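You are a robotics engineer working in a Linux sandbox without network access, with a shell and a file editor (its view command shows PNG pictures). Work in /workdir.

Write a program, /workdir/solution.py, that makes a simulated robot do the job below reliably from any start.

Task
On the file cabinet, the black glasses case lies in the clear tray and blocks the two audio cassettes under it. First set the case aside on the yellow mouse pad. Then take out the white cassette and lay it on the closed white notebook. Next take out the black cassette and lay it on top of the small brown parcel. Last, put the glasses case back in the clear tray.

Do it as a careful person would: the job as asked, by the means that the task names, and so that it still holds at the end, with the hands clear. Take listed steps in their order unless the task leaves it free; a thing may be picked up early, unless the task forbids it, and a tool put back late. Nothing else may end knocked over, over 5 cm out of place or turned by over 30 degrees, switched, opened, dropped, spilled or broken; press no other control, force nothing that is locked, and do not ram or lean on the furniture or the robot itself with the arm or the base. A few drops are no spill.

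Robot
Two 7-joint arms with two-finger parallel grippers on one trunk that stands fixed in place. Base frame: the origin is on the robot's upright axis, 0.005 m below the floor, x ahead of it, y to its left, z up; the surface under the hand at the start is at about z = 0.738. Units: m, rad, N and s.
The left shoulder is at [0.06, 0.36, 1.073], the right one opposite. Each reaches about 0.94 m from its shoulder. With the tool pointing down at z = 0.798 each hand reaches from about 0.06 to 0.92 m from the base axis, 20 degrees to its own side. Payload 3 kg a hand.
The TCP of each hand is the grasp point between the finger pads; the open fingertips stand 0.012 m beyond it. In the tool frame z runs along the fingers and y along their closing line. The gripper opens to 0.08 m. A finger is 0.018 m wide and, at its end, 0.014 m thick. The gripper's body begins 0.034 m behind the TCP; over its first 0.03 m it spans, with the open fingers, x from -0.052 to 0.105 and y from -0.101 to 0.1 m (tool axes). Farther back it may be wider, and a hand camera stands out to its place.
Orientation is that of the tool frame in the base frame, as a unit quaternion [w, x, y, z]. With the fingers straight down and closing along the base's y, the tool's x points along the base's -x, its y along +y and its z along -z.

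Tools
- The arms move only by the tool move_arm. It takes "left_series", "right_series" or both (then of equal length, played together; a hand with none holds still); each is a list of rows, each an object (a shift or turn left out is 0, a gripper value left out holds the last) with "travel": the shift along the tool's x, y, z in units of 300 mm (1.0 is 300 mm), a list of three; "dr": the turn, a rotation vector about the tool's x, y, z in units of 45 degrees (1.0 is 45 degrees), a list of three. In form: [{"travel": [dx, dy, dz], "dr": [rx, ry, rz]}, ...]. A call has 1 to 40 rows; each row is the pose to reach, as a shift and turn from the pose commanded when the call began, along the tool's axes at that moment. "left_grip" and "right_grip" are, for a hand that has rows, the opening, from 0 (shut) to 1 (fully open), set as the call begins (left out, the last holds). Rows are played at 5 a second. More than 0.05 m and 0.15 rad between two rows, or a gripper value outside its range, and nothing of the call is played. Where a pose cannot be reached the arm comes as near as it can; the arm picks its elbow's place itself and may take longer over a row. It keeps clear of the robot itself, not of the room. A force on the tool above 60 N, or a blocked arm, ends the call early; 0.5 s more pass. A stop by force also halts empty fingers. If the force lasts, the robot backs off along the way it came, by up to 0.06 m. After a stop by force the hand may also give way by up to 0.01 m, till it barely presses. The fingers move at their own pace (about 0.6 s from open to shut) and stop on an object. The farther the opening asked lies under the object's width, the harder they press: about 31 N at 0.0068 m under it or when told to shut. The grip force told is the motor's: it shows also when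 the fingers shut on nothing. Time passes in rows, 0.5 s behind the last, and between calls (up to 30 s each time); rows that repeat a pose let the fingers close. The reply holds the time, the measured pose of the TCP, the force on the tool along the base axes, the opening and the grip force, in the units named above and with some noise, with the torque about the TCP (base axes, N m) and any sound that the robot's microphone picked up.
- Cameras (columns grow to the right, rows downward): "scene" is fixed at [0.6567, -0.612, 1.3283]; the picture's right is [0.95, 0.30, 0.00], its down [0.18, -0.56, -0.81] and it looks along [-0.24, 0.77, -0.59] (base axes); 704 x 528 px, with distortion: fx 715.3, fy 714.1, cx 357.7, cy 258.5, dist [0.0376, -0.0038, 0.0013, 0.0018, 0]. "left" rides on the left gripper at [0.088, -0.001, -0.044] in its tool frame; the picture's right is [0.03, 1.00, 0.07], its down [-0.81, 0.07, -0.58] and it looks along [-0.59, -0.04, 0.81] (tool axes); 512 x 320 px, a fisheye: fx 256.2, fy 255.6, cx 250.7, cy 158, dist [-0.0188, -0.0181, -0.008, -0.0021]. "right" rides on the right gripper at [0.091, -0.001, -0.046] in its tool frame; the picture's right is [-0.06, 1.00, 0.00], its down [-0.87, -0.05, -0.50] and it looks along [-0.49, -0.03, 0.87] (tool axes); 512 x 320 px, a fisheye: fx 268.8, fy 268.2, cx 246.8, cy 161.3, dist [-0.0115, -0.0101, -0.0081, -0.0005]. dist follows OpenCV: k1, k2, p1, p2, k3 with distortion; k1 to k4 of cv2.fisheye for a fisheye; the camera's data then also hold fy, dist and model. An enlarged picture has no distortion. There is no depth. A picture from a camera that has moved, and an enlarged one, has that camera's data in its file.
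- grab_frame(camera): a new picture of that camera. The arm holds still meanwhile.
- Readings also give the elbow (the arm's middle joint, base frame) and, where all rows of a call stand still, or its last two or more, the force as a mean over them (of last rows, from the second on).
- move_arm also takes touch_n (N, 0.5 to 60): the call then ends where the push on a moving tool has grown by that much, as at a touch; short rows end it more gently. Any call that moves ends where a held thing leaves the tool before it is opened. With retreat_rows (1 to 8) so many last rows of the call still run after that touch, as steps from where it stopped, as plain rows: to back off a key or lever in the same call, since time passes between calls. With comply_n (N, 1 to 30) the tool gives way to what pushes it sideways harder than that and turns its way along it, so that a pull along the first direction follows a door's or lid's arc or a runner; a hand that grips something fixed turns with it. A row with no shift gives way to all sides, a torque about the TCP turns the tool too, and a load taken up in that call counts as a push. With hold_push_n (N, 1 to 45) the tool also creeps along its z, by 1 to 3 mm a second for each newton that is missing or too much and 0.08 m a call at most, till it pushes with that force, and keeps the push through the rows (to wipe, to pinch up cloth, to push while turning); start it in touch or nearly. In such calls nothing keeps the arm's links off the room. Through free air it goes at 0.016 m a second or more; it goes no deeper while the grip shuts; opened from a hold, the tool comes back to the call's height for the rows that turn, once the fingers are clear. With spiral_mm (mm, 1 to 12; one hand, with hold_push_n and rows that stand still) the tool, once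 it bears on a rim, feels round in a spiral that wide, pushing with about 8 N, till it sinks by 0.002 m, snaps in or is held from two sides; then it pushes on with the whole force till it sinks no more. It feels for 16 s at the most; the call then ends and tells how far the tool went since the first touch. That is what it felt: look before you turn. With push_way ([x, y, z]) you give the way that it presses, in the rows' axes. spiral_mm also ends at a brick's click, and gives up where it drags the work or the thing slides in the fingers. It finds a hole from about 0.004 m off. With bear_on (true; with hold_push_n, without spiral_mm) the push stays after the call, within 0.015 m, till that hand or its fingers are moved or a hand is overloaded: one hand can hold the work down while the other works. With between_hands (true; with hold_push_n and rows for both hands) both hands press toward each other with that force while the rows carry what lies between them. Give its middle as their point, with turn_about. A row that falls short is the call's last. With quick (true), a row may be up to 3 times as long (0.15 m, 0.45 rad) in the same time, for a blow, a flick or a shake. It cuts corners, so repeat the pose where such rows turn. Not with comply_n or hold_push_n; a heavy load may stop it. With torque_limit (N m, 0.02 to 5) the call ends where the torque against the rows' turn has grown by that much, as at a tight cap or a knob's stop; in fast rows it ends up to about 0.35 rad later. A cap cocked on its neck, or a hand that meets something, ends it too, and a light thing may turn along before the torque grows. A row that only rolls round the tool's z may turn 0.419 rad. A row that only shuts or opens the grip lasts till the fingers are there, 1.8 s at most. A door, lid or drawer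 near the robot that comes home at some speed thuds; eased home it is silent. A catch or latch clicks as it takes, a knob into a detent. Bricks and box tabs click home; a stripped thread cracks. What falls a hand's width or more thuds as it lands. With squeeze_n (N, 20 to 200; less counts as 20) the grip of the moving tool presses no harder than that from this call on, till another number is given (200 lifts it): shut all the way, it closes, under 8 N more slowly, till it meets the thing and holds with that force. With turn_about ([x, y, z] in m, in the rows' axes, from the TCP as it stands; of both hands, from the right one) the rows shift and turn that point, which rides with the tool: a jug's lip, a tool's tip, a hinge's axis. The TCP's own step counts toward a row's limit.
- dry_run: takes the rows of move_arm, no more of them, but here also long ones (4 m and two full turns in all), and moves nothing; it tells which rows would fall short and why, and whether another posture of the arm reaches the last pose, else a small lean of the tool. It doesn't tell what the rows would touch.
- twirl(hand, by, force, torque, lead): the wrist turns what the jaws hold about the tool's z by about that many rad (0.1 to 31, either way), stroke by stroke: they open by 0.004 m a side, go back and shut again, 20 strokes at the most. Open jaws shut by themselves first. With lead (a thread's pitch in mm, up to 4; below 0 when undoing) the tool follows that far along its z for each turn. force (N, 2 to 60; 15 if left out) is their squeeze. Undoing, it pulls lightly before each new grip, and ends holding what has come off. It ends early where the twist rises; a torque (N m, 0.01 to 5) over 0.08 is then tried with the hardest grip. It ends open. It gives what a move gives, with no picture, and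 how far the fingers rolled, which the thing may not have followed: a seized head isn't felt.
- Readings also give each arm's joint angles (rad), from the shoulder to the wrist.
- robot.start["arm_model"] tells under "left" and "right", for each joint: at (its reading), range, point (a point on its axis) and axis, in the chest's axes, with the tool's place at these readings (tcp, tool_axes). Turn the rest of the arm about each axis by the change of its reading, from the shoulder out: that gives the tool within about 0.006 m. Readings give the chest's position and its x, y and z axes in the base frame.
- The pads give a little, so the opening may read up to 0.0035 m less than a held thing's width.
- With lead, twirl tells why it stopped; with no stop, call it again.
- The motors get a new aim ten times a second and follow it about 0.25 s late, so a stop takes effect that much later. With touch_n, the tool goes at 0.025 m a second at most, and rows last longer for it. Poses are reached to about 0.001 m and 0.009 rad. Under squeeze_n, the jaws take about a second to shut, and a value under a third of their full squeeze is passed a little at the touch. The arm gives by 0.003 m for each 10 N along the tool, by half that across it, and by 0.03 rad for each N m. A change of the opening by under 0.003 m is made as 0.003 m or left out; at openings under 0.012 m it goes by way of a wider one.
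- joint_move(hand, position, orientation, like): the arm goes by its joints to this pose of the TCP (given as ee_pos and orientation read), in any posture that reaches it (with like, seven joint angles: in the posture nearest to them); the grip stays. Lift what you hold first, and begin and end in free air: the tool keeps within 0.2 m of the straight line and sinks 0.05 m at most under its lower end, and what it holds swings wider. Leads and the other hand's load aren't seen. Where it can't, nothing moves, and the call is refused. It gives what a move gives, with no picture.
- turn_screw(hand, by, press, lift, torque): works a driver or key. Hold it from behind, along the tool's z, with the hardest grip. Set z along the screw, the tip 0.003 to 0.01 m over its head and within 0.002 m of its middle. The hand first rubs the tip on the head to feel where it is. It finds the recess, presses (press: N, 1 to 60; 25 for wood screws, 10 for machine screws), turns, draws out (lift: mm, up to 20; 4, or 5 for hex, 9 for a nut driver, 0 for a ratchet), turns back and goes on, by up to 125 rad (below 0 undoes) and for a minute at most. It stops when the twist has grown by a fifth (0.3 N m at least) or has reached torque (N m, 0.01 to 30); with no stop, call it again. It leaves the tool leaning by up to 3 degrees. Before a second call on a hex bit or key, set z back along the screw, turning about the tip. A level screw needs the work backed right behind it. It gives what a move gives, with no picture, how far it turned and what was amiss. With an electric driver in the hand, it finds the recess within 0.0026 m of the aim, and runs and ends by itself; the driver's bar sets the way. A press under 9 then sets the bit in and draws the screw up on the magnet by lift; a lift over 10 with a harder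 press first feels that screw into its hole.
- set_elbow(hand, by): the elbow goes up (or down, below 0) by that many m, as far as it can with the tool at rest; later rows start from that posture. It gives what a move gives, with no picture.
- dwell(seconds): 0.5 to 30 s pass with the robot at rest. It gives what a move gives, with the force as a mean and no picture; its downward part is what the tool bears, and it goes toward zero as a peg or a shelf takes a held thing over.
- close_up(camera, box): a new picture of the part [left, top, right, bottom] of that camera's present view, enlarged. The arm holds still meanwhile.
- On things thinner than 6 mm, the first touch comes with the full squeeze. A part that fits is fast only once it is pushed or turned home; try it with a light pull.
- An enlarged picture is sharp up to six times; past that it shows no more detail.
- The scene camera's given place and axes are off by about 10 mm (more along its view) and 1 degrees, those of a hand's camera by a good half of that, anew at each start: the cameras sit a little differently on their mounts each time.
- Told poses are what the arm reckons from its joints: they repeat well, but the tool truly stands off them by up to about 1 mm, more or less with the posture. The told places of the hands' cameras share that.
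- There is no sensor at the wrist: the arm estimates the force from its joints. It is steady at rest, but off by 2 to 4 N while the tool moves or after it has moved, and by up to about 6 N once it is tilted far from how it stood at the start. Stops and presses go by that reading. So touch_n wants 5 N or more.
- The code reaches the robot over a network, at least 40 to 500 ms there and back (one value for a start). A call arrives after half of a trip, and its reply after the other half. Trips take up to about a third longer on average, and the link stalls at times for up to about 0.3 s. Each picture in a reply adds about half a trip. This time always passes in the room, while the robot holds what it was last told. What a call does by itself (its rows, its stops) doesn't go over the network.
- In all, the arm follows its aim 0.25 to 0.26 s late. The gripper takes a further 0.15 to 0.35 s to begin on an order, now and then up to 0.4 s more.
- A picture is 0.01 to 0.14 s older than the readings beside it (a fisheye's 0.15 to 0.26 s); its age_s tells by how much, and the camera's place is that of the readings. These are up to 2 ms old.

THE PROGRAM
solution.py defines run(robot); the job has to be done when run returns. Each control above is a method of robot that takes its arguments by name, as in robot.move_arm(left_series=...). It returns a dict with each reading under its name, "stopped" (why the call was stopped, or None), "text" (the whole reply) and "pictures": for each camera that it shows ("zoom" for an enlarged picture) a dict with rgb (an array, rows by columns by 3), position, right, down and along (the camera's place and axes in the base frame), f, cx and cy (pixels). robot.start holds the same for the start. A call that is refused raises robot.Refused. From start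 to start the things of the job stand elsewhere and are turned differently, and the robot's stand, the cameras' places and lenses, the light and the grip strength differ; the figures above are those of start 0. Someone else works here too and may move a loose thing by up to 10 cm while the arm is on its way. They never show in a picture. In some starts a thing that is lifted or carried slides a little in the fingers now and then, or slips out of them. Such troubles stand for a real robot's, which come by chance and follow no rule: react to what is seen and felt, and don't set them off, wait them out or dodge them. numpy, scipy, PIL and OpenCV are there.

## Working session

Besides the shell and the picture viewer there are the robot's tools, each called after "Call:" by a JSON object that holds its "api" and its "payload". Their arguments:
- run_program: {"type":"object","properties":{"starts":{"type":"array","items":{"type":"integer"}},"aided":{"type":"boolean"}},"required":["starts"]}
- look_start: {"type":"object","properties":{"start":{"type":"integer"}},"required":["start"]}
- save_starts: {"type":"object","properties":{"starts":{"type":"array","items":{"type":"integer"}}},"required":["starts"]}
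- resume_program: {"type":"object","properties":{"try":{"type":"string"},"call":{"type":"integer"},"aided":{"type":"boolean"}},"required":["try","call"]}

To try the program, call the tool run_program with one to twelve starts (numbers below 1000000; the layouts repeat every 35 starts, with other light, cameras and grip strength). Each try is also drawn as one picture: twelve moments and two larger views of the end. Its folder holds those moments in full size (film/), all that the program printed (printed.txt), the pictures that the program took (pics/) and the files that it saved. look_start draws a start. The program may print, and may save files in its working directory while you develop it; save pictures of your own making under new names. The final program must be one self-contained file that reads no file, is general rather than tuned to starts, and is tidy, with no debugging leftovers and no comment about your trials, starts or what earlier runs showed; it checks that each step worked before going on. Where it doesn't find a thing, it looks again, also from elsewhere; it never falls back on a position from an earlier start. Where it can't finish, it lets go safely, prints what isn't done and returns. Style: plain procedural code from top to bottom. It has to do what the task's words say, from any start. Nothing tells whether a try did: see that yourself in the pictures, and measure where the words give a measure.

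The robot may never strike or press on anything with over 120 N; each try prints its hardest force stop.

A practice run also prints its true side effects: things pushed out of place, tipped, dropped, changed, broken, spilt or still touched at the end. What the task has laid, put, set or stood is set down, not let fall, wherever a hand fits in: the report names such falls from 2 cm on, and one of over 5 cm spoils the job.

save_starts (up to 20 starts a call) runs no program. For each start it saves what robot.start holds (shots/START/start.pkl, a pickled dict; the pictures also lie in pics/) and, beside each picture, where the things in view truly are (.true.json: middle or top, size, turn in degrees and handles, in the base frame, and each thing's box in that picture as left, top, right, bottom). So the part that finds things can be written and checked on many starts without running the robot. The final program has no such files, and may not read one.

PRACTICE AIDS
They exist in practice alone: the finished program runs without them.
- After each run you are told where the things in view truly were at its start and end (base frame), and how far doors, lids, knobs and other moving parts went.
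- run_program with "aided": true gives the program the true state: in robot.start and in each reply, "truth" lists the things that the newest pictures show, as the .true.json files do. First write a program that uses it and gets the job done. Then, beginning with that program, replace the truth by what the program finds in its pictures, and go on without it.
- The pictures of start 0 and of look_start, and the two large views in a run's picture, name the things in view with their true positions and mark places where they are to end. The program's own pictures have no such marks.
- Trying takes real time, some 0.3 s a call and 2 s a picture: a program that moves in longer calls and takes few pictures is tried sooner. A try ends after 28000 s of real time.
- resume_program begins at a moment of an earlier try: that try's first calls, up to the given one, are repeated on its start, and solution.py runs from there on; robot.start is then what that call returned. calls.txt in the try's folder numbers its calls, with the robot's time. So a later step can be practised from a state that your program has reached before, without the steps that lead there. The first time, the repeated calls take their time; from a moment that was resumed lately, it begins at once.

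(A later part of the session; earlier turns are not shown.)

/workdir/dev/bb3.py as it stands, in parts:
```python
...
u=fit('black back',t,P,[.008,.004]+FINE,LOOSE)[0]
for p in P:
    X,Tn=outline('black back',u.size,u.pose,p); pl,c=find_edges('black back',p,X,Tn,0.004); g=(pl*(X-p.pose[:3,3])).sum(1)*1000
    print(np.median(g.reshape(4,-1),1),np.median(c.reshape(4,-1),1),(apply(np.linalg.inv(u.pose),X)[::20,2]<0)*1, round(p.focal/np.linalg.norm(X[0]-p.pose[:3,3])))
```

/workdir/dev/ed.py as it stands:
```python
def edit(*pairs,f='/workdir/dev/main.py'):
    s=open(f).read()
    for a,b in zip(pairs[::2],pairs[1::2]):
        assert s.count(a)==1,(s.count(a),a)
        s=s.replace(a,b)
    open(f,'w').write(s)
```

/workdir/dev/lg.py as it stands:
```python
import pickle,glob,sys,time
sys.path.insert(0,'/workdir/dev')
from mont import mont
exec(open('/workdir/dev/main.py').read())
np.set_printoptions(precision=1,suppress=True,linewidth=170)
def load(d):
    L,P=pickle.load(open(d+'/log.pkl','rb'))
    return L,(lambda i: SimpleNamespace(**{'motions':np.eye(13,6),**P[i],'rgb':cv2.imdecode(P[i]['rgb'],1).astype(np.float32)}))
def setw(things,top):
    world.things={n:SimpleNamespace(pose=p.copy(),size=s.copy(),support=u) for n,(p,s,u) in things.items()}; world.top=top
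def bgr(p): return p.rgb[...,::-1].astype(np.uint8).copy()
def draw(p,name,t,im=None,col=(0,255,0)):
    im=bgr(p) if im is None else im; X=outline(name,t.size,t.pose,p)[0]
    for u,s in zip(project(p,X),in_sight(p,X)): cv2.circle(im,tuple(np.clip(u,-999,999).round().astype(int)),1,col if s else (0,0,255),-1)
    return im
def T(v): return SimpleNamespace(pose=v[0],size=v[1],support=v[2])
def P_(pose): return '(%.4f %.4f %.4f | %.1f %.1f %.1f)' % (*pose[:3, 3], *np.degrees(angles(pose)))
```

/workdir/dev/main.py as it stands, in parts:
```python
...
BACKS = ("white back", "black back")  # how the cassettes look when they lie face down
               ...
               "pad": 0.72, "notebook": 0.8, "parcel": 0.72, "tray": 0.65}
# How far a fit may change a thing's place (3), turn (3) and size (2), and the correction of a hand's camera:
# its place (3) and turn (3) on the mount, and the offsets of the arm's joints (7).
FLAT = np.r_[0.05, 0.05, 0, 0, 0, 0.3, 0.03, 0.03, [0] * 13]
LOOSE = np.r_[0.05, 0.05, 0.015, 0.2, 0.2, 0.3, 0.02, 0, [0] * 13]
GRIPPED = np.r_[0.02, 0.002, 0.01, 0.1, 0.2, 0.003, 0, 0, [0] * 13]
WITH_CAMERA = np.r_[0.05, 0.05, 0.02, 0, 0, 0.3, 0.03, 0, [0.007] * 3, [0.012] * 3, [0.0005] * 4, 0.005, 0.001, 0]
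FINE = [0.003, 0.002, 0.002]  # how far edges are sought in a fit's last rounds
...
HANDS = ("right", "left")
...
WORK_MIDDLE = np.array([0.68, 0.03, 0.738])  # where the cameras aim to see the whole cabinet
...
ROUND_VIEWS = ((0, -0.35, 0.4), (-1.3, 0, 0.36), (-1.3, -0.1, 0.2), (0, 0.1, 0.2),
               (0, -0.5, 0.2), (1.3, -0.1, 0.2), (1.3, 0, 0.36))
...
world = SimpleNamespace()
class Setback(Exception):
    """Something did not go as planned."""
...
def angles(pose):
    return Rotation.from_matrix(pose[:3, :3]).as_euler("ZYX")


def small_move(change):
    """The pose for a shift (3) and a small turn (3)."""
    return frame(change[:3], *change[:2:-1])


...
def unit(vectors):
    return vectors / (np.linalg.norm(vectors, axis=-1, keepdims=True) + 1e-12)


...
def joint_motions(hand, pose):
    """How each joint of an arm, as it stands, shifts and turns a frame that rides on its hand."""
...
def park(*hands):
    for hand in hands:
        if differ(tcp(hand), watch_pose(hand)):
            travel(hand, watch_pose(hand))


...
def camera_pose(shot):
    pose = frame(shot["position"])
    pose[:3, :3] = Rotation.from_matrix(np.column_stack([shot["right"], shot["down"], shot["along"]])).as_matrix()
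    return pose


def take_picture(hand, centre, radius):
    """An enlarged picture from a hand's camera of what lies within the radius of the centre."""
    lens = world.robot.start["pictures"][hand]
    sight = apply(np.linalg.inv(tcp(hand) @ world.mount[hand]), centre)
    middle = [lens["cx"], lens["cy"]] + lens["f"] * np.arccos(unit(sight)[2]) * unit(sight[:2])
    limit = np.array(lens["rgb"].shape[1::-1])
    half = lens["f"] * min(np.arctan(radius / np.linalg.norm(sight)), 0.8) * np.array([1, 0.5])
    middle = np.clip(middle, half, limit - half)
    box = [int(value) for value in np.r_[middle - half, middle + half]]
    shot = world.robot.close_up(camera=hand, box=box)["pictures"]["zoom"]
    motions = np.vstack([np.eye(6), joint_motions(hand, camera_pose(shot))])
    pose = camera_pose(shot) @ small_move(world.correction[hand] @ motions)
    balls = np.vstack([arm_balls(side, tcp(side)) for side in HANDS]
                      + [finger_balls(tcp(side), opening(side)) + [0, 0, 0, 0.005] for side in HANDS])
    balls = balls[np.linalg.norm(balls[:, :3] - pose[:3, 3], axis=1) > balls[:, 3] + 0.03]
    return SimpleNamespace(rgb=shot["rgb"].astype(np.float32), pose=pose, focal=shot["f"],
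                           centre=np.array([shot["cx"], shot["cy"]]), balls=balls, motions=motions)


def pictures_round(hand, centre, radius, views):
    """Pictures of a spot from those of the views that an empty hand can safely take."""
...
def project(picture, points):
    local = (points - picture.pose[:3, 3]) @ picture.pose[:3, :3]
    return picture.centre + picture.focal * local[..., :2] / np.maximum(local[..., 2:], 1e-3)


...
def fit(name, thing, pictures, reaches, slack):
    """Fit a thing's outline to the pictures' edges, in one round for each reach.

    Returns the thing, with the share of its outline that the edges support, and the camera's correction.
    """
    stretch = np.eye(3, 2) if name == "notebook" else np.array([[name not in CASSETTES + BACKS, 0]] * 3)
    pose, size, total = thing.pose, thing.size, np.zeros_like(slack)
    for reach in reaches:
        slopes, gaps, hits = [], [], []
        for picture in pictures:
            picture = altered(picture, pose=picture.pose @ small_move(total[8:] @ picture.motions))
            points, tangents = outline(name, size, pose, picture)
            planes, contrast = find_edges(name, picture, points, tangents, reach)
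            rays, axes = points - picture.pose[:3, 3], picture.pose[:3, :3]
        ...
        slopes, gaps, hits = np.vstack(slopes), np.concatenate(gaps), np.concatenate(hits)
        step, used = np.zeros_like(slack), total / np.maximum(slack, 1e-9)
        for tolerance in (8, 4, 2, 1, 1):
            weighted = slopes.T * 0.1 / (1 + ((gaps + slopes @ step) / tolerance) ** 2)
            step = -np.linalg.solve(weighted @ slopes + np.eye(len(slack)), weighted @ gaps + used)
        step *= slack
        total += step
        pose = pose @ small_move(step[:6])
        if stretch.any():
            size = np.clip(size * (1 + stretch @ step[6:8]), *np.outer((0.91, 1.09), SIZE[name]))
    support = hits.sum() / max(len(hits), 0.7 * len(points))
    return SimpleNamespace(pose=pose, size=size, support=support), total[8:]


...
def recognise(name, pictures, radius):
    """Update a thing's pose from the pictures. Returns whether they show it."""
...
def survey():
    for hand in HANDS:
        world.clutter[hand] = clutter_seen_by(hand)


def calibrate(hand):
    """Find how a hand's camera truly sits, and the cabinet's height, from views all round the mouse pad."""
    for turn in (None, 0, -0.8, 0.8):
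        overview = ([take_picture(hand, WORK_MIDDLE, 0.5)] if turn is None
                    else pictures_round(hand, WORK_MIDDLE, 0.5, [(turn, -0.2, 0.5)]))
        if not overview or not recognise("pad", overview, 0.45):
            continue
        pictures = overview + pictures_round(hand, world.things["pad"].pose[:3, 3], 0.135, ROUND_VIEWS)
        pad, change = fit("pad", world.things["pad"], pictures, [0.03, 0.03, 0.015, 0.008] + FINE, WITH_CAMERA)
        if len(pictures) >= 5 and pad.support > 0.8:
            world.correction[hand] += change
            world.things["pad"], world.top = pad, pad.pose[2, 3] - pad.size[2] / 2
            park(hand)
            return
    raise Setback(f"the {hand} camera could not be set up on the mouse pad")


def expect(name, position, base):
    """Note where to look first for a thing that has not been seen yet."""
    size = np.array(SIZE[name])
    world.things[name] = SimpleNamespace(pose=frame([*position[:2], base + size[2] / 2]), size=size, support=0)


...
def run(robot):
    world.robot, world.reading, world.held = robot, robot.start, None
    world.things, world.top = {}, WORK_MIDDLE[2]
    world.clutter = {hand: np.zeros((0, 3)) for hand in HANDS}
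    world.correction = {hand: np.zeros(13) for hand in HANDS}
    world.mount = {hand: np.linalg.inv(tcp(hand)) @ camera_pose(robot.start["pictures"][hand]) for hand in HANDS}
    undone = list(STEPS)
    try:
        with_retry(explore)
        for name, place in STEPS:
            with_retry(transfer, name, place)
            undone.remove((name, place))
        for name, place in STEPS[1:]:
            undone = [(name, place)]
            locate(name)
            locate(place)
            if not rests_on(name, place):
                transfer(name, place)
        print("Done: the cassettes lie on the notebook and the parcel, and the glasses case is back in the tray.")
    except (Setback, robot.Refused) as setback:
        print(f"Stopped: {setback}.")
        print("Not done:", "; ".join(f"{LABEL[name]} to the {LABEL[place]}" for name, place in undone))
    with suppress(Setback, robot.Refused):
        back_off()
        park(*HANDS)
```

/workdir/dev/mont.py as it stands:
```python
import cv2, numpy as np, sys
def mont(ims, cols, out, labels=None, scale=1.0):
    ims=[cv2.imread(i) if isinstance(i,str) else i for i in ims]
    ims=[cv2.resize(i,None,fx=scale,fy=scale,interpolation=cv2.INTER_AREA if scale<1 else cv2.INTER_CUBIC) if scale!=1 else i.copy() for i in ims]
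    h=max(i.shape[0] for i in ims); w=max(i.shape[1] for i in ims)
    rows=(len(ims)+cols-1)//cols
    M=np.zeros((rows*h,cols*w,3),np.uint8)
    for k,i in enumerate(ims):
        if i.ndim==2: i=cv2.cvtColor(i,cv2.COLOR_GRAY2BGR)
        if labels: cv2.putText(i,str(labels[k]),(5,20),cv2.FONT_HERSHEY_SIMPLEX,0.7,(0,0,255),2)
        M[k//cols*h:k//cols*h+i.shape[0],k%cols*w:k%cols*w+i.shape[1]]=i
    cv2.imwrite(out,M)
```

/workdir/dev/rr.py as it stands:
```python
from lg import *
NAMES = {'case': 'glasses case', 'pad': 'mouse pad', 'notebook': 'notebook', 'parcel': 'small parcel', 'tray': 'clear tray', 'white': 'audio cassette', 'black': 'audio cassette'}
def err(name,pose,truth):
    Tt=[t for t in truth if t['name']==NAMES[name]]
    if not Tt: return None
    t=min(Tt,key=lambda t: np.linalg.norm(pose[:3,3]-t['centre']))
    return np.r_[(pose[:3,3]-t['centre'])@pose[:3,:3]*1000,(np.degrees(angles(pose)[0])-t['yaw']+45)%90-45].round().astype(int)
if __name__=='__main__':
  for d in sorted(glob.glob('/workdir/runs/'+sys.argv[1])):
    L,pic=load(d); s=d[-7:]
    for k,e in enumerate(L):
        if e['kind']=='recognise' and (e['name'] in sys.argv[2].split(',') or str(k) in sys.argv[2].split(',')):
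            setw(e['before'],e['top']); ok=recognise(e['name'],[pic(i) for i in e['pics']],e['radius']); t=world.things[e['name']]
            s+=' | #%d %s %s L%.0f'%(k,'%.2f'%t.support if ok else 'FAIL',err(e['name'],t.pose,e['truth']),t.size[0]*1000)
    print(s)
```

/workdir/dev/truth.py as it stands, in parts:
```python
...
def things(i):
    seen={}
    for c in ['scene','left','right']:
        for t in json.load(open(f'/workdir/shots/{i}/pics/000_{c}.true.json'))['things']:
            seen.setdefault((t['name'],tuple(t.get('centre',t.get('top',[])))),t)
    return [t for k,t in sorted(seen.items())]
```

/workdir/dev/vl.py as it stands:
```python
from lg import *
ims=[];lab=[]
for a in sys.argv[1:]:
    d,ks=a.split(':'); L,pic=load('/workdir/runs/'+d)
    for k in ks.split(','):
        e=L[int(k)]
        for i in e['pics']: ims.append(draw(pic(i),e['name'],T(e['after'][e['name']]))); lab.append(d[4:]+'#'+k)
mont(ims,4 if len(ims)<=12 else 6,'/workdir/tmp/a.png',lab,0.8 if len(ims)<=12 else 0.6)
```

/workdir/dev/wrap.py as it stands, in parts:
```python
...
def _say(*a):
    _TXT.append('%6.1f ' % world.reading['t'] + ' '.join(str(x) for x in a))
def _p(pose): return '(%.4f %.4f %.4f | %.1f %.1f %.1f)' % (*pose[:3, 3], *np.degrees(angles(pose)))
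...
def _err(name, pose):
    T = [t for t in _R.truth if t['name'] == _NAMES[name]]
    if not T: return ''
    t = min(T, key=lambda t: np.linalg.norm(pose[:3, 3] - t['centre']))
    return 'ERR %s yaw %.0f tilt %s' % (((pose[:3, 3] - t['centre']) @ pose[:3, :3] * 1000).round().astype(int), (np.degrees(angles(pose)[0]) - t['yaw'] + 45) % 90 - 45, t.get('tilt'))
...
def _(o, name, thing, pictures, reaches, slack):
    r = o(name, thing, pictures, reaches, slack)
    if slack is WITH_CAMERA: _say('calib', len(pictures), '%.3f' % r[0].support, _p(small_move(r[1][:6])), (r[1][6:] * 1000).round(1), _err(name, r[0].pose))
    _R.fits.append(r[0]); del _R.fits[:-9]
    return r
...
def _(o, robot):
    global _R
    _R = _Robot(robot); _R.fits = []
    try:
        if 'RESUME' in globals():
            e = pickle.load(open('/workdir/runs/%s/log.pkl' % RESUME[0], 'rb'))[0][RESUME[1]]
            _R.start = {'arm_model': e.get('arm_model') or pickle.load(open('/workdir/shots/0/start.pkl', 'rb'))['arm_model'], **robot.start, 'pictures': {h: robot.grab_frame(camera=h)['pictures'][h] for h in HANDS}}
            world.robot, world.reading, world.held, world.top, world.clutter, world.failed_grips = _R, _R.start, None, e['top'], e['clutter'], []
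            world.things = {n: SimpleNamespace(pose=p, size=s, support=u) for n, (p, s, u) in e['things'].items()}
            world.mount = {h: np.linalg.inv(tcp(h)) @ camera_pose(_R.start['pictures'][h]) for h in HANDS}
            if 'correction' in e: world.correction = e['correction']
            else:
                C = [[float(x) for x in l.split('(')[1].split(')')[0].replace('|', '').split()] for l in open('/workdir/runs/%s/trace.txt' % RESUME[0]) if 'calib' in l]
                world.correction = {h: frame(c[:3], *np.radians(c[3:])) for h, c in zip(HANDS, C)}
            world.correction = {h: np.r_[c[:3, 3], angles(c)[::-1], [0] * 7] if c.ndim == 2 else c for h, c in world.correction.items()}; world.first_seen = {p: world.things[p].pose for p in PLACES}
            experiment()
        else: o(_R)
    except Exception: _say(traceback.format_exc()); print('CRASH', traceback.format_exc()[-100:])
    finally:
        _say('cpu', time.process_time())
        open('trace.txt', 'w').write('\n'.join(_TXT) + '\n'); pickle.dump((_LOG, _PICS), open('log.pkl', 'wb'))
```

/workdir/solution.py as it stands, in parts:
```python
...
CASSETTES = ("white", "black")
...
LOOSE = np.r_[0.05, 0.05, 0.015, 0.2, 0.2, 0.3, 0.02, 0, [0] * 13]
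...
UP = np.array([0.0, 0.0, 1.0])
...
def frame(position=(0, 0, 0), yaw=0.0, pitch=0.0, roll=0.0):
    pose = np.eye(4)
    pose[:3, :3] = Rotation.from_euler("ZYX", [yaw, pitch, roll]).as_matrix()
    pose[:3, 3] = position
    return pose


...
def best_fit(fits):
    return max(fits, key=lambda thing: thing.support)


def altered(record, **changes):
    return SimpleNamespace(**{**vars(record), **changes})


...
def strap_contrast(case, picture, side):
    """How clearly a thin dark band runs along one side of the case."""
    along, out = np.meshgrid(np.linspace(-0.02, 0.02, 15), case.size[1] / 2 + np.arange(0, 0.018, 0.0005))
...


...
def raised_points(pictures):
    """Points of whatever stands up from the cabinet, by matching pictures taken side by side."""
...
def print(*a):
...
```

```bash
cd /workdir/dev; python3 - <<'E'
from ed import edit
s=open('main.py').read()
a=s.index('def calibrate(hand):'); b=s.index('def expect(')
s=s[:a]+'''def pad_views(hand):
    """Find the mouse pad and take pictures of it from all round."""
    for turn in (None, 0, -0.8, 0.8):
        pictures = ([take_picture(hand, WORK_MIDDLE, 0.5)] if turn is None
                    else pictures_round(hand, WORK_MIDDLE, 0.5, [(turn, -0.2, 0.5)]))
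        if pictures and recognise("pad", pictures, 0.45):
            pictures += pictures_round(hand, world.things["pad"].pose[:3, 3], 0.135, ROUND_VIEWS)
            park(hand)
            return pictures
    raise Setback("the mouse pad is nowhere to be seen")


def calibrate():
    """Find how the hands' cameras truly sit, and the cabinet's height, from their views of the mouse pad."""
    for _ in range(3):
        right, left = map(pad_views, HANDS)
        pad, change = fit("pad", world.things["pad"], right + left, [0.03, 0.03, 0.015, 0.008] + FINE, WITH_CAMERAS)
        if min(len(right), len(left)) >= 3 and pad.support > 0.85:
            world.correction += change
            world.things["pad"], world.top = pad, pad.pose[2, 3] - pad.size[2] / 2
            return
    raise Setback("the cameras could not be set up on the mouse pad")


'''+s[b:]
open('main.py','w').write(s)
edit('''    for hand in HANDS:
        calibrate(hand)
''','''    calibrate()
''','''# How far a fit may change a thing's place (3), turn (3) and size (2), and the correction of a hand's camera:''','''# How far a fit may change a thing's place (3), turn (3) and size (2), and the correction of each hand's camera:''',
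'0.03, 0.03, [0] * 13]','0.03, 0.03, [0] * 26]','0.02, 0, [0] * 13]','0.02, 0, [0] * 26]','0.003, 0, 0, [0] * 13]','0.003, 0, 0, [0] * 26]',
'''WITH_CAMERA = np.r_[0.05, 0.05, 0.02, 0, 0, 0.3, 0.03, 0, [0.007] * 3, [0.012] * 3, [0.0005] * 4, 0.005, 0.001, 0]''',
'''WITH_CAMERAS = np.r_[0.05, 0.05, 0.02, 0, 0, 0.3, 0.03, 0,
                     ([0.007] * 3 + [0.012] * 3 + [0.0005] * 4 + [0.005, 0.001, 0]) * 2]''',
'''    motions = np.vstack([np.eye(6), joint_motions(hand, camera_pose(shot))])
    pose = camera_pose(shot) @ small_move(world.correction[hand] @ motions)
''','''    motions = np.vstack([np.eye(6), joint_motions(hand, camera_pose(shot))])
    motions = np.vstack([motions * (side == hand) for side in HANDS])
    pose = camera_pose(shot) @ small_move(world.correction @ motions)
''','''    world.things, world.top = {}, WORK_MIDDLE[2]
''','''    world.things, world.top, world.correction = {}, WORK_MIDDLE[2], np.zeros(26)
''','''    world.correction = {hand: np.zeros(13) for hand in HANDS}
''','')
edit("if slack is WITH_CAMERA: _say('calib', len(pictures), '%.3f' % r[0].support, _p(small_move(r[1][:6])), (r[1][6:] * 1000).round(1), _err(name, r[0].pose))","if slack is WITH_CAMERAS: _say('calib', len(pictures), '%.3f' % r[0].support, (r[1].reshape(2, 13)[:, [0, 1, 2, 3, 4, 5, 10]].ravel() * 1000).round().astype(int), _err(name, r[0].pose))",
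"""world.correction = {h: np.r_[c[:3, 3], angles(c)[::-1], [0] * 7] if c.ndim == 2 else c for h, c in world.correction.items()}; world.first_seen""","""if isinstance(world.correction, dict): world.correction = np.concatenate([np.r_[c[:3, 3], angles(c)[::-1], [0] * 7] if c.ndim == 2 else c for h, c in world.correction.items()])
            world.first_seen""",f='wrap.py')
edit("""    return L,(lambda i: SimpleNamespace(**{'motions':np.eye(13,6),**P[i],""","""    for p in P:
        m=p.get('motions',np.eye(13,6)); p['motions']=m if len(m)==26 else np.vstack([m*(h==p['hand']) for h in HANDS])
    return L,(lambda i: SimpleNamespace(**{**P[i],""",f='lg.py')
E
cat cl.py | head -30
```

```text
from lg import *
from scipy.sparse.csgraph import connected_components
np.set_printoptions(precision=2)
out=[]
for d in sorted(glob.glob('/workdir/runs/'+sys.argv[1])):
    L,pic=load(d)
    for k,e in enumerate(L):
        if e['kind']!='survey': continue
        p=pic(e['pics'][0]); X=e['points']; A=(np.linalg.norm(X-p.pose[:3,3],axis=1)/p.focal)**2*1e4
        V=np.round(X/0.02).astype(int); V-=V.min(0); G=np.zeros(V.max(0)+1,bool); G[tuple(V.T)]=1; lab=ndimage.label(G,np.ones((3,3,3)))[0][tuple(V.T)]
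        for l in np.unique(lab):
            Y=X[lab==l]
            if np.linalg.norm(Y.mean(0)[:2]-WORK_MIDDLE[:2])<0.4: out.append((A[lab==l].sum(),len(Y),d[-7:],k,Y.mean(0),Y[:,2].min()-e['top'],Y[:,2].max()-e['top']))
out.sort(key=lambda o:o[0]); print(len(out))
for o in out[:45]: print('%.1f %d %s %d %s %.2f %.2f'%o)
```

```bash
cd /workdir/dev; cat > cv.py <<'E'
from lg import *
ims=[]
for a in sys.argv[1:]:
    d,ks=a.split(':'); L,pic=load('/workdir/runs/'+d)
    for k in ks.split(','):
        e=L[int(k)]; p=pic(e['pics'][0]); im=bgr(p); X=e['points']; top=np.full_like(im,255)
        for x,u in zip(X,project(p,X)):
            c=cv2.applyColorMap(np.uint8([[np.clip((x[2]-e['top'])/0.4,0,1)*255]]),cv2.COLORMAP_JET)[0,0].tolist()
            cv2.circle(im,tuple(u.round().astype(int)),0,c,-1); cv2.circle(top,(int(256-x[1]*400),int(512-(x[0]-0.1)*400)),1,c,-1)
        ims+=[im,top]
mont(ims,4,'/workdir/tmp/a.png',None,0.8)
E
python3 cv.py 042_start156:0,1,8,9
```

```text
(no output)
```

View /workdir/tmp/a.png

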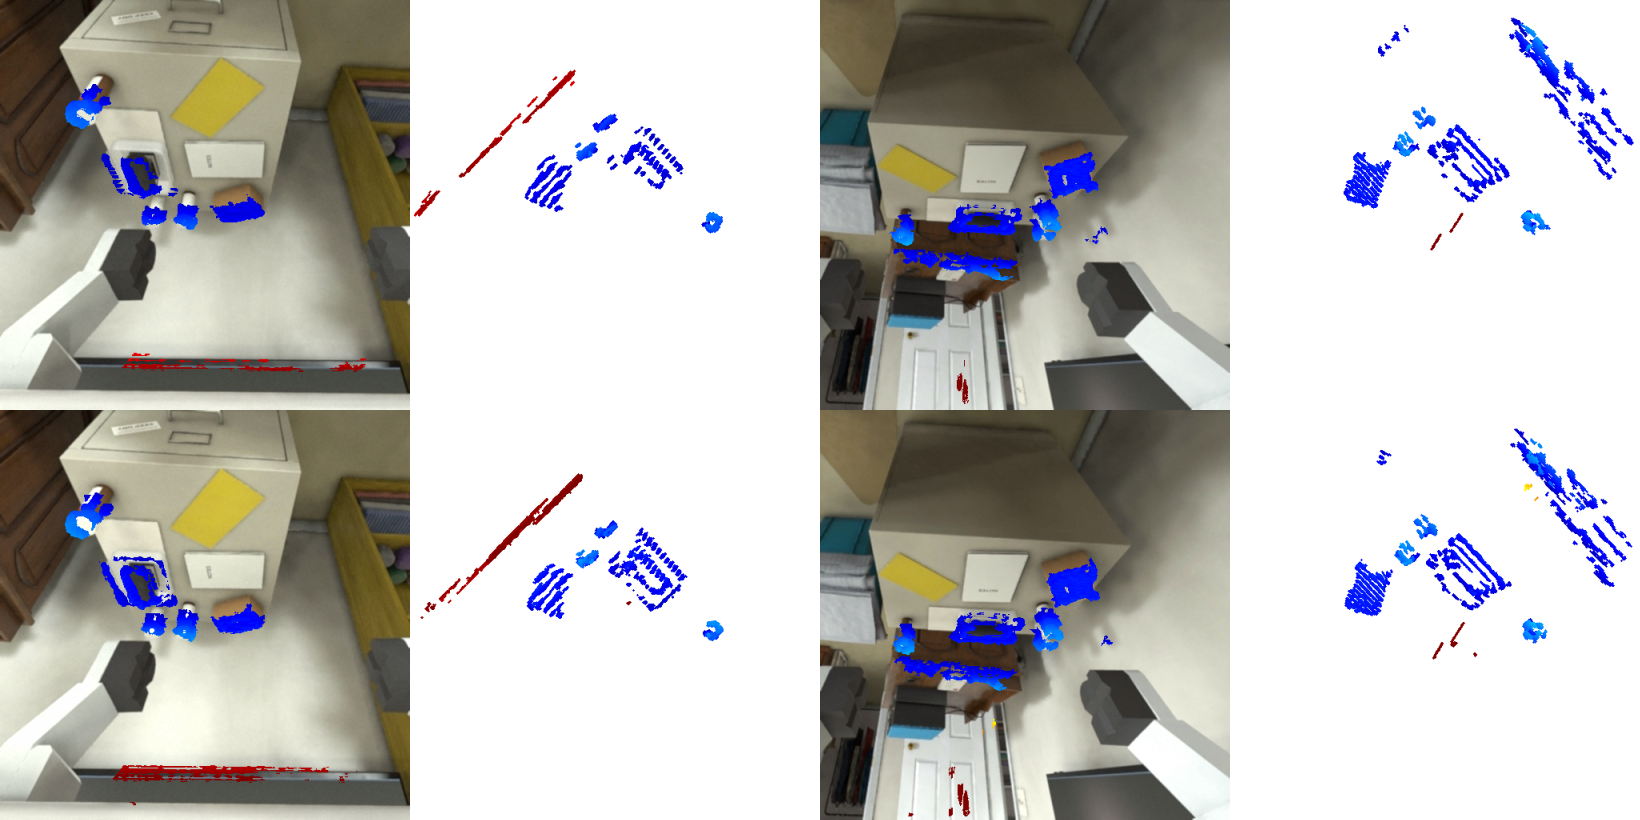

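```bash
cd /workdir/dev; python3 - <<'E'
from ed import edit
edit('depths = 1 / np.linspace(1 / 2.0, 1 / 0.3, 110)','depths = 1 / np.linspace(1 / 8, 1 / 0.3, 125)')
E
cat > gh.py <<'E'
from lg import *
def ghosts(X,top): return int(((X[:,2]>top+0.3)&(np.linalg.norm(X[:,:2]-[0.55,0],axis=1)<0.4)).sum())
ds=[d for d in sorted(sum((glob.glob('/workdir/runs/'+a) for a in sys.argv[2:]),[])) if '\nRESUME' not in open(d+'/solution.py').read()]
for d in ds[int(sys.argv[1])::2]:
    L,pic=load(d); s=''
    for k,e in enumerate(L):
        if e['kind']=='survey' and ghosts(e['points'],e['top']) and len(s)<100:
            s+=' #%d %d->%d'%(k,ghosts(e['points'],e['top']),ghosts(raised_points([pic(i) for i in e['pics']]) if not setw(e['things'],e['top']) else 0,e['top']))
    if s: print(d[-12:],s,flush=True)
E
for k in 0 1; do OMP_NUM_THREADS=1 python3 gh.py $k '032*' '033*' '034*' '039*' '042*' > ../tmp/c$k.txt 2>&1 & done; wait; cat ../tmp/c0.txt ../tmp/c1.txt
```

```text
034_start116  #8 59->0
034_start117  #9 61->0
042_start156  #1 290->160 #8 17->9 #9 470->338 #36 445->302 #51 310->311 #83 419->152
```

```bash
cd /workdir/dev; python3 - <<'E'
from ed import edit
edit('for offset in (0.16 * inward, 0.08 * (inward + UP), 0.08 * inward, np.zeros(3)):','for offset in (0.16 * inward, 0.06 * inward + 0.08 * UP, 0.06 * inward, np.zeros(3)):',
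'''    best = best_fit(fits)
    if name == "case":
        turn = strap_contrast(best, pictures[0], 1) > strap_contrast(best, pictures[0], -1) + 0.2
    else:
        turn = name not in CASSETTES and best.pose[:3, 0] @ guess.pose[:3, 0] < 0
    return fit(name, altered(best, pose=best.pose @ frame(yaw=np.pi * turn)), pictures, FINE, slack)[0]
''','''    best = best_fit(fits)
    if name == "case":
        return settle_case(best, pictures)
    turn = name not in CASSETTES and best.pose[:3, 0] @ guess.pose[:3, 0] < 0
    return fit(name, altered(best, pose=best.pose @ frame(yaw=np.pi * turn)), pictures, FINE, slack)[0]
''','''def is_false_match(''','''def settle_case(case, pictures):
    """Decide what is easily mistaken about the case: where it ends, how it has rolled and which side has the strap."""
    upright = frame(case.pose[:3, 3], *angles(case.pose)[:2])
    guesses = [altered(case, pose=upright @ frame([shift, 0, 0]), size=case.size * (1 + longer / case.size[0]))
               for shift, longer in [(0, 0), *product((-0.005, 0.005), (-0.01, 0.01))]]
    case = best_fit([case] + [fit("case", guess, pictures, [0.004] + FINE, LOOSE)[0] for guess in guesses])
    turn = strap_contrast(case, pictures[0], 1) > strap_contrast(case, pictures[0], -1) + 0.2
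    return fit("case", altered(case, pose=case.pose @ frame(yaw=np.pi * turn)), pictures, FINE, LOOSE)[0]


def is_false_match(''')
E
cat > ce.py <<'E'
from rr import *
R=[0.03, 0.03, 0.015, 0.008]+FINE
ds=[d for d in sorted(sum((glob.glob('/workdir/runs/'+a) for a in sys.argv[2:]),[])) if '\nRESUME' not in open(d+'/solution.py').read()]
A=[]
for d in ds[int(sys.argv[1])::2]:
    L,pic=load(d); s=''
    old=[e for e in L if e['kind']=='plan'][0]['correction']; 
    if isinstance(old,dict):
        old=np.r_[old['right'],old['left']]
        c=fit('pad',T(L[2]['after']['pad']),[pic(i) for i in range(L[2]['pics'][0],L[4]['pics'][0])],R,WITH_CAMERAS)[1]
    else: c=old
    size=None
    for k,e in [(k,e) for k,e in enumerate(L) if e['kind']=='recognise' and e['name']=='case'][:9]:
        setw(e['before'],e['top']); ps=[pic(i) for i in e['pics']]
        if size is not None: world.things['case'].size=size
        for p in ps: p.pose=p.pose@np.linalg.inv(small_move(old@p.motions))@small_move(c@p.motions)
        ok=recognise('case',ps,e['radius']); t=world.things['case']; size=t.size; o=T(e['after']['case'])
        er=err('case',t.pose,e['truth']); eo=err('case',o.pose,e['truth']); roll=np.degrees(angles(t.pose)[2])
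        A.append((t.support,o.support,np.abs(er[:3]).max(),np.abs(eo[:3]).max()))
        if not ok or t.support<0.9 or np.abs(er).max()>2 or abs(abs(roll)-7.5)>5: s+='\n   #%d %.2f(%.2f) %s(%s) roll %.0f L%.0f'%(k,t.support*ok,o.support,er,eo,roll,t.size[0]*1000)
    if s: print(d[-12:],s,flush=True)
A=np.array(A); print(len(A),'%.3f %.3f'%tuple(A[:,:2].mean(0)),(A[:,2:]>2).sum(0))
E
time (for k in 0 1; do OMP_NUM_THREADS=1 python3 ce.py $k '033*' '034*' '039*' '042*' > ../tmp/c$k.txt 2>&1 & done; wait); cat ../tmp/c0.txt ../tmp/c1.txt
```

```text
/033_start88 
   #4 0.87(0.93) [ 1 -1  1  0]([ 1 -1  1 -1]) roll -6 L150
   #58 0.95(0.94) [2 0 4 0]([1 0 4 0]) roll -1 L148
034_start106 
   #16 0.96(0.91) [-4 -1 -2  0]([-4 -1 -2  0]) roll -5 L163
   #17 0.84(0.90) [-6 -2 -5  3]([-5 -1 -5  1]) roll -3 L167
   #23 0.93(0.91) [-6  0 -4  0]([-5  0 -3  0]) roll -7 L167
034_start118 
   #17 0.93(0.93) [0 0 0 1]([0 0 0 0]) roll -13 L156
   #23 0.92(0.92) [ 0 -1  0  0]([ 0 -1  0  0]) roll -14 L156
042_start142 
   #23 0.89(0.90) [0 1 0 0]([0 1 0 0]) roll 5 L149
042_start181 
   #17 0.90(0.90) [-1 -1  0  0]([0 0 0 0]) roll 33 L153
   #23 0.90(0.90) [ 0 -1  0 -1]([ 0 -1  0 -1]) roll 36 L154
   #24 0.94(0.93) [ 0  0  0 -1]([ 0  0 -1 -1]) roll 37 L154
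   #35 0.95(0.94) [ 0 -1  0  0]([ 1 -1 -1  0]) roll 36 L154
116 0.955 0.947 [ 4 12]
/033_start85 
   #58 0.95(0.96) [ 0  0  3 -1]([0 0 3 0]) roll -9 L152
   #64 0.95(0.96) [ 0 -1  3 -1]([ 0 -1  4 -1]) roll -9 L153
/033_start89 
   #64 0.94(0.93) [-1  0  1 -1]([-1  0  1 -1]) roll -0 L153
034_start115 
   #4 0.89(0.89) [ 0 -1 -1  2]([ 0  0 -2  2]) roll -5 L155
034_start117 
   #226 0.90(0.90) [-127 -117  -22    6]([-124 -117  -27    7]) roll 7 L152
039_start107 
   #17 0.96(0.96) [0 0 0 1]([0 0 0 1]) roll -14 L146
   #23 0.96(0.95) [0 0 0 1]([0 0 0 1]) roll -14 L146
   #26 0.00(0.95) [ -1   5 -74   0]([ -1   5 -74   0]) roll -0 L146
   #27 0.00(0.95) [ -53  -21 -192  -17]([ -53  -21 -192  -17]) roll -0 L146
   #28 0.00(0.95) [  42  -39 -191  -42]([  42  -39 -191  -42]) roll -0 L146
   #29 0.00(0.77) [  32 -297 -407   -4]([ 329 -195 -376   -4]) roll -0 L146
039_start113 
   #17 0.87(0.88) [0 0 2 1]([0 0 4 0]) roll 47 L152
039_start121 
   #26 0.97(0.94) [ 1 -1  3  0]([ 1 -2  3 -1]) roll -7 L160
042_start156 
   #4 0.86(0.83) [ 1  0 -6  2]([ 2 -3 -2  2]) roll 4 L159
   #10 0.86(0.85) [ 0 -1 -5  2]([ 1 -3 -1  2]) roll 5 L161
042_start191 
   #17 0.00(0.96) [-135  127   28    5]([-135  127   28    5]) roll -6 L162
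   #18 0.00(0.96) [-135  127   28    5]([-135  127   28    5]) roll -6 L162
127 0.957 0.943 [12 19]
real	0m52.345s
user	1m27.446s
sys	0m0.:00s
```

```bash
cd /workdir/dev; python3 vl.py 034_start106:10,16,17,23 034_start117:226; grep -E "see#22[0-9] case|PLAN#22" ../runs/034_start117/trace.txt | cut -c1-140; grep "case 0" ../runs/034_start106/trace.txt | cut -c1-140
```

```text
 151.9 PLAN#22 case pad right call 113 (0.0000 -0.0050 0.0020 | 180.0 0.0 0.0) cost 0.06 0.13 room 0.048 0.046 finger 0.0242 0.1s
 973.6 PLAN#224 case tray right call 684 (0.0100 -0.0050 0.0020 | 180.0 0.0 0.0) cost 0.13 0.16 room 0.046 0.020 finger 0.0055 0.1s
 983.4   see#225 case 0.95 (0.5369 -0.0923 0.7555 | 139.8 0.5 -9.5) L 0.148  ERR [-1  1 -1] yaw -0 tilt 0
1003.4   see#226 case 0.90 (0.7047 -0.0664 0.7830 | 147.1 30.2 7.4) L 0.150 MOVED 0.032 ERR [-124 -117  -27] yaw 7 tilt 0
 124.5   see#4 case 0.92 (0.7457 0.1095 0.7782 | -129.7 -0.1 -6.1) L 0.156  ERR [ 1 -2  1] yaw 0 tilt 0
 158.0   see#10 case 0.90 (0.7463 0.1100 0.7787 | -129.8 0.1 -5.7) L 0.157  ERR [ 0 -2  1] yaw 0 tilt 0
 175.2   see#16 case 0.91 (0.7492 0.1126 0.7749 | -129.9 -0.9 -4.5) L 0.162  ERR [-4 -1 -2] yaw 0 tilt 0
 200.1   see#17 case 0.90 (0.6153 0.1014 0.7443 | -129.1 -4.2 -5.4) L 0.163 MOVED 0.072 ERR [-5 -1 -5] yaw 1 tilt 2
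 221.5   see#23 case 0.91 (0.6169 0.1013 0.7454 | -130.0 -3.6 -6.9) L 0.165  ERR [-5  0 -3] yaw -0 tilt 2
 264.5   see#26 case 0.90 (0.4905 0.0796 0.7505 | 137.2 2.0 -7.0) L 0.159  ERR [2 0 1] yaw 0 tilt 1
```

View /workdir/tmp/a.png

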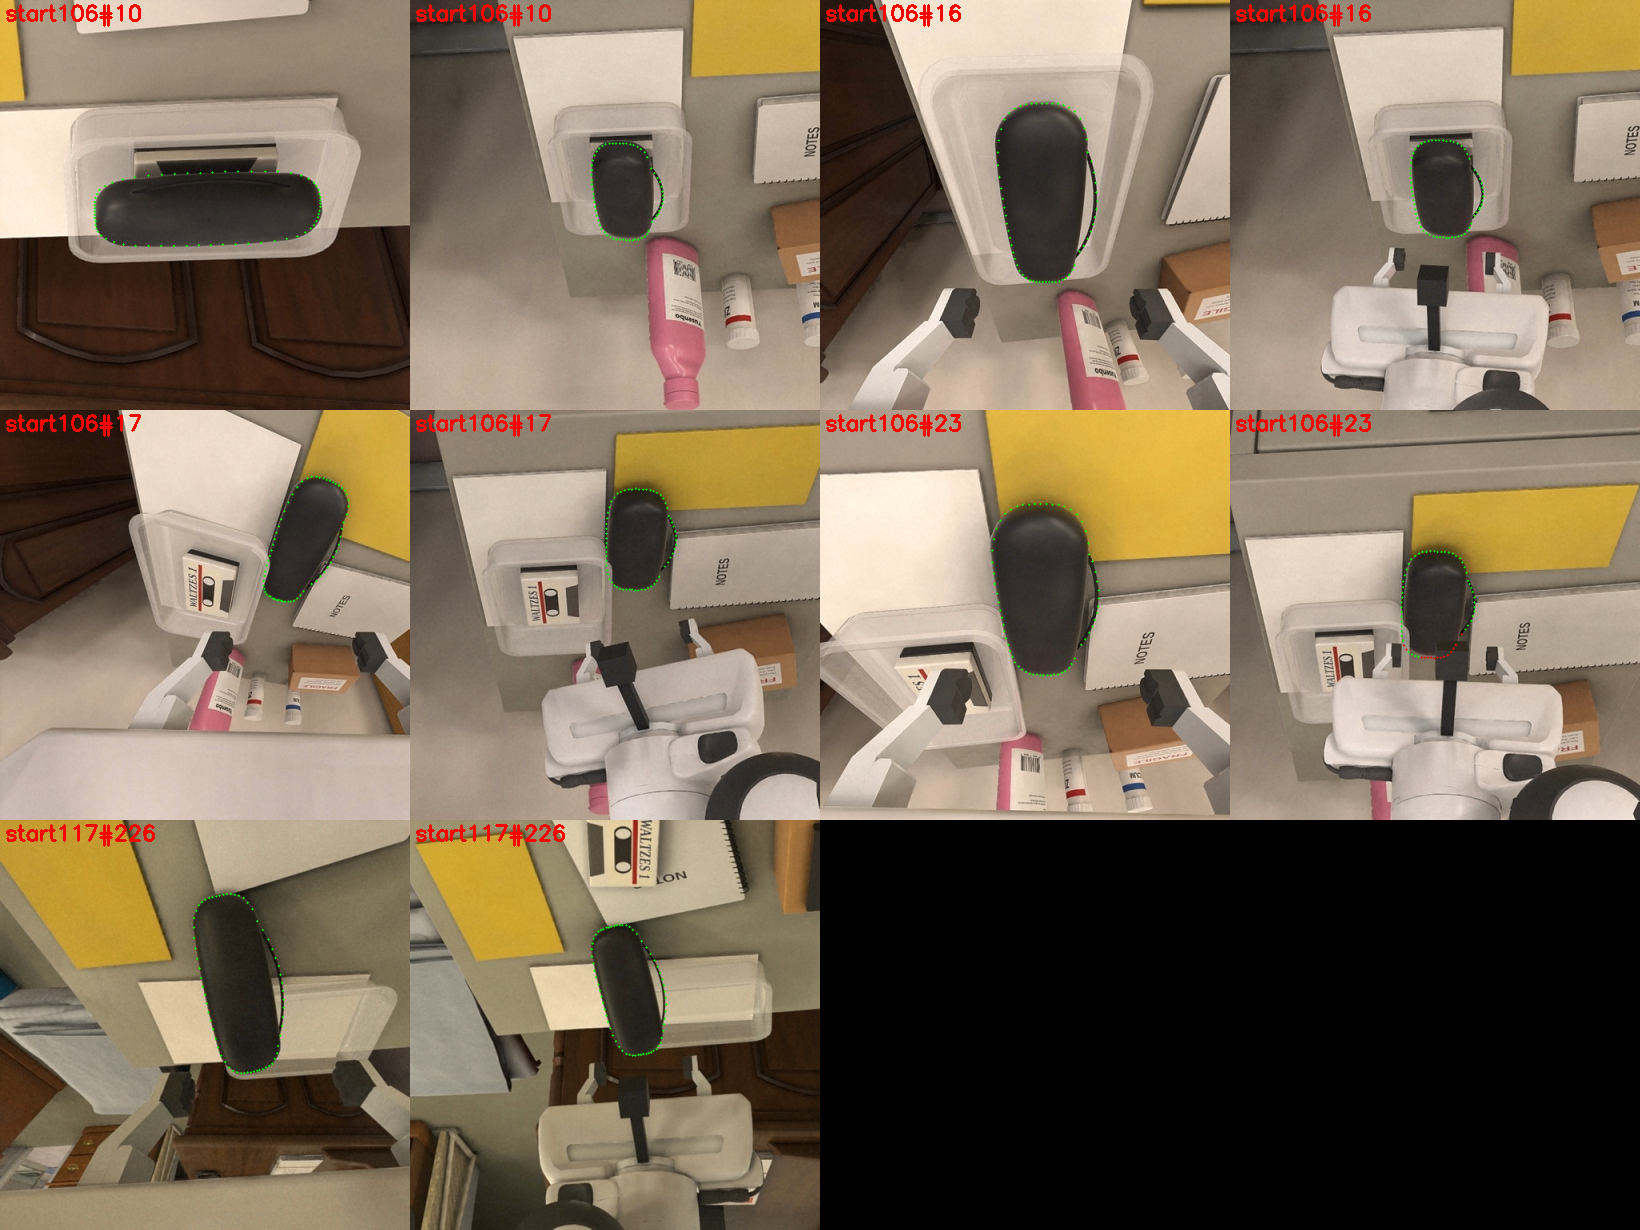

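```bash
cd /workdir/dev; python3 - <<'E'
from ed import edit
s=open('main.py').read()
a=s.index('def settle_case('); b=s.index('def is_false_match(')
s=s[:a]+'''def settle_case(case, pictures):
    """Decide what is easily mistaken about the case: where it ends, how it has rolled and which side has the strap."""
    sights = unit(np.array([picture.pose[:3, 3] for picture in pictures]) - case.pose[:3, 3])
    slack, changes = LOOSE, [(0, 0)]
    if np.min(sights @ sights[0]) < 0.75:  # seen from one side alone, its size can't be told from its distance
        slack, changes = WITH_SIZE, [(0, 0), *product((-0.005, 0.005), (-0.01, 0.01))]
    upright = frame(case.pose[:3, 3], *angles(case.pose)[:2])
    guesses = [altered(case, pose=upright @ frame([shift, 0, 0]), size=case.size * (1 + longer / case.size[0]))
               for shift, longer in changes]
    case = best_fit(fit("case", guess, pictures, [0.004] + FINE, slack)[0] for guess in [case] + guesses)
    turn = strap_contrast(case, pictures[0], 1) > strap_contrast(case, pictures[0], -1) + 0.2
    return fit("case", altered(case, pose=case.pose @ frame(yaw=np.pi * turn)), pictures, FINE, slack)[0]


'''+s[b:]
open('main.py','w').write(s)
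edit('''LOOSE = np.r_[0.05, 0.05, 0.015, 0.2, 0.2, 0.3, 0.02, 0, [0] * 26]
''','''LOOSE = np.r_[0.05, 0.05, 0.015, 0.2, 0.2, 0.3, 0, 0, [0] * 26]
''','''WITH_CAMERAS = np''','''WITH_SIZE = np.r_[0.05, 0.05, 0.015, 0.2, 0.2, 0.3, 0.02, 0, [0] * 26]
WITH_CAMERAS = np''',
'''np.eye(3, 2) if name == "notebook" else np.array([[name not in CASSETTES + BACKS, 0]] * 3)''','''np.eye(3, 2) if name == "notebook" else np.array([[1, 0]] * 3)''',
'''        if stretch.any():
''','''        if slack[6]:
''')
E
time (for k in 0 1; do OMP_NUM_THREADS=1 python3 ce.py $k '032*' '033*' '034*' '039*' '042*' > ../tmp/c$k.txt 2>&1 & done; wait); cat ../tmp/c0.txt ../tmp/c1.txt | grep -v " 0.00(" | tail -70
```

```text
Traceback (most recent call last):
  File "/workdir/dev/ce.py", line 7, in <module>
    old=[e for e in L if e['kind']=='plan'][0]['correction'];
        ~~~~~~~~~~~~~~~~~~~~~~~~~~~~~~~~~~~^^^
IndexError: list index out of range
Traceback (most recent call last):
  File "/workdir/dev/ce.py", line 7, in <module>
    old=[e for e in L if e['kind']=='plan'][0]['correction'];
        ~~~~~~~~~~~~~~~~~~~~~~~~~~~~~~~~~~~^^^
IndexError: list index out of range
real	0m0.286s
user	0m0.493s
sys	0m0.064s
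```

```bash
cd /workdir/dev; python3 - <<'E'
from ed import edit
edit('''np.eye(3, 2) if name == "notebook" else np.array([[1, 0]] * 3)''','''np.eye(3, 2) if name == "notebook" else np.array([[name not in CASSETTES + BACKS, 0]] * 3)''',
'''        if slack[6]:
''','''        if stretch.any():
''')
E
time (for k in 0 1; do OMP_NUM_THREADS=1 python3 ce.py $k '033*' '034*' '039*' '042*' > ../tmp/c$k.txt 2>&1 & done; wait); cat ../tmp/c0.txt ../tmp/c1.txt | grep -v " 0.00(" | tail -70
```

```text
/033_start86 
   #4 0.89(0.94) [-1  2 -4  2]([ 0  0 -1  1]) roll -5 L161
/033_start88 
   #58 0.95(0.94) [0 0 3 0]([1 0 4 0]) roll -2 L150
034_start106 
   #17 0.82(0.90) [ 1  4 -2  2]([-5 -1 -5  1]) roll -20 L157
034_start118 
   #23 0.92(0.92) [ 0 -1  0  0]([ 0 -1  0  0]) roll -14 L156
039_start108 
   #4 0.87(0.93) [ 0  0 -2  3]([ 1 -2  2  2]) roll 1 L161
042_start142 
   #23 0.88(0.90) [0 0 1 0]([0 1 0 0]) roll 7 L147
042_start181 
   #17 0.91(0.90) [ 0 -1  0  0]([0 0 0 0]) roll 36 L154
   #23 0.90(0.90) [ 0 -1  0 -1]([ 0 -1  0 -1]) roll 36 L154
   #24 0.94(0.93) [ 0  0  0 -1]([ 0  0 -1 -1]) roll 37 L154
   #35 0.95(0.94) [ 0 -1  0  0]([ 1 -1 -1  0]) roll 36 L154
116 0.954 0.947 [ 3 12]
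/033_start85 
   #58 0.95(0.96) [ 0  0  3 -1]([0 0 3 0]) roll -9 L152
   #64 0.95(0.96) [ 0 -1  3 -1]([ 0 -1  4 -1]) roll -9 L152
/033_start89 
   #64 0.94(0.93) [-1  0  1 -1]([-1  0  1 -1]) roll -0 L154
034_start115 
   #4 0.89(0.89) [ 0 -1 -1  2]([ 0  0 -2  2]) roll -5 L155
034_start117 
   #226 0.91(0.90) [-122 -118  -21    7]([-124 -117  -27    7]) roll 11 L147
039_start107 
   #17 0.96(0.96) [0 0 0 1]([0 0 0 1]) roll -14 L146
   #23 0.96(0.95) [0 0 0 1]([0 0 0 1]) roll -14 L146
   #26 0.80(0.95) [0 0 0 0]([ -1   5 -74   0]) roll -3 L146
039_start113 
   #17 0.94(0.88) [0 1 1 0]([0 0 4 0]) roll 60 L153
042_start143 
   #4 0.87(0.93) [ 1  1 -3  2]([ 0 -1 -1  2]) roll -1 L161
042_start156 
   #4 0.87(0.83) [ 1 -1 -7  2]([ 2 -3 -2  2]) roll 5 L161
042_start191 
   #4 0.87(0.91) [ 0  1 -3  1]([ 0 -1  1  1]) roll -3 L161
127 0.956 0.943 [11 19]
real	0m50.940s
user	1m26.396s
sys	0m0.862s
```

```bash
cd /workdir/dev; python3 - <<'E'
from ed import edit
s=open('main.py').read()
a=s.index('def settle_case('); b=s.index('def is_false_match(')
s=s[:a]+'''def settle_case(case, pictures):
    """Decide what is easily mistaken about the case: where it ends, how it has rolled and which side has the strap."""
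    sights = unit(np.array([picture.pose[:3, 3] for picture in pictures]) - case.pose[:3, 3])
    slack, changes = LOOSE, [(0, 0)]
    if np.min(sights @ sights[0]) < 0.75:  # seen from one side alone, its size can't be told from its distance
        slack, changes = WITH_SIZE, [(0, 0), *product((-0.005, 0.005), (-0.01, 0.01))]
    upright = frame(case.pose[:3, 3], *angles(case.pose)[:2])
    guesses = [altered(case, pose=upright @ frame([shift, 0, rise], roll=roll), size=case.size * (1 + 6.5 * longer))
               for (shift, longer), rise, roll in product(changes, (0, 0.005), (-0.13, 0.13))]
    case = best_fit(fit("case", guess, pictures, [0.004] + FINE, slack)[0] for guess in [case] + guesses)
    turn = strap_contrast(case, pictures[0], 1) > strap_contrast(case, pictures[0], -1) + 0.2
    return fit("case", altered(case, pose=case.pose @ frame(yaw=np.pi * turn)), pictures, FINE, slack)[0]


'''+s[b:]
s=s.replace('''product((-0.005, 0.005), (-0.01, 0.01))]''','''product((-0.005, 0.005), (0.94, 1.06))]''').replace('LOOSE, [(0, 0)]','LOOSE, [(0, 1)]').replace('WITH_SIZE, [(0, 0), ','WITH_SIZE, [(0, 1), ').replace('case.size * (1 + 6.5 * longer)','case.size * scale').replace('for (shift, longer), rise','for (shift, scale), rise')
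open('main.py','w').write(s)
E
time (for k in 0 1; do OMP_NUM_THREADS=1 python3 ce.py $k '033*' '034*' '039*' '042*' > ../tmp/c$k.txt 2>&1 & done; wait); cat ../tmp/c0.txt ../tmp/c1.txt | grep -v " 0.00(" | tail -70
```

```text
/033_start88 
   #58 0.95(0.94) [0 0 3 0]([1 0 4 0]) roll -2 L150
034_start106 
   #17 0.87(0.90) [-1 -1 -5  0]([-5 -1 -5  1]) roll -11 L157
034_start118 
   #23 0.92(0.92) [ 0 -1  0  0]([ 0 -1  0  0]) roll -14 L156
042_start142 
   #23 0.88(0.90) [0 0 1 0]([0 1 0 0]) roll 8 L147
042_start181 
   #17 0.89(0.90) [-1 -1  0  0]([0 0 0 0]) roll 32 L153
   #23 0.90(0.90) [ 0 -1  0 -1]([ 0 -1  0 -1]) roll 36 L154
   #24 0.94(0.93) [ 0  0  0 -1]([ 0  0 -1 -1]) roll 37 L154
   #35 0.95(0.94) [ 0 -1  0  0]([ 1 -1 -1  0]) roll 36 L154
116 0.956 0.947 [ 2 12]
/033_start85 
   #58 0.95(0.96) [ 0  0  3 -1]([0 0 3 0]) roll -9 L152
   #64 0.95(0.96) [ 0 -1  3 -1]([ 0 -1  4 -1]) roll -8 L152
/033_start89 
   #64 0.94(0.93) [-1  0  1 -1]([-1  0  1 -1]) roll -0 L153
034_start117 
   #226 0.91(0.90) [-122 -118  -21    7]([-124 -117  -27    7]) roll 11 L147
039_start107 
   #17 0.96(0.96) [0 0 0 1]([0 0 0 1]) roll -14 L146
   #23 0.96(0.95) [0 0 0 1]([0 0 0 1]) roll -14 L146
   #26 0.81(0.95) [0 0 0 0]([ -1   5 -74   0]) roll -3 L146
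039_start113 
   #17 0.94(0.88) [0 1 1 0]([0 0 4 0]) roll 60 L153
042_start191 
127 0.958 0.943 [ 8 19]
real	1m11.680s
user	2m0.860s
sys	0m0.829s
```

```bash
cd /workdir/dev; cp main.py main_v11.py; awk 'length>120' main.py; cat main.py wrap.py > ../solution.py
```

```text
(no output)
```

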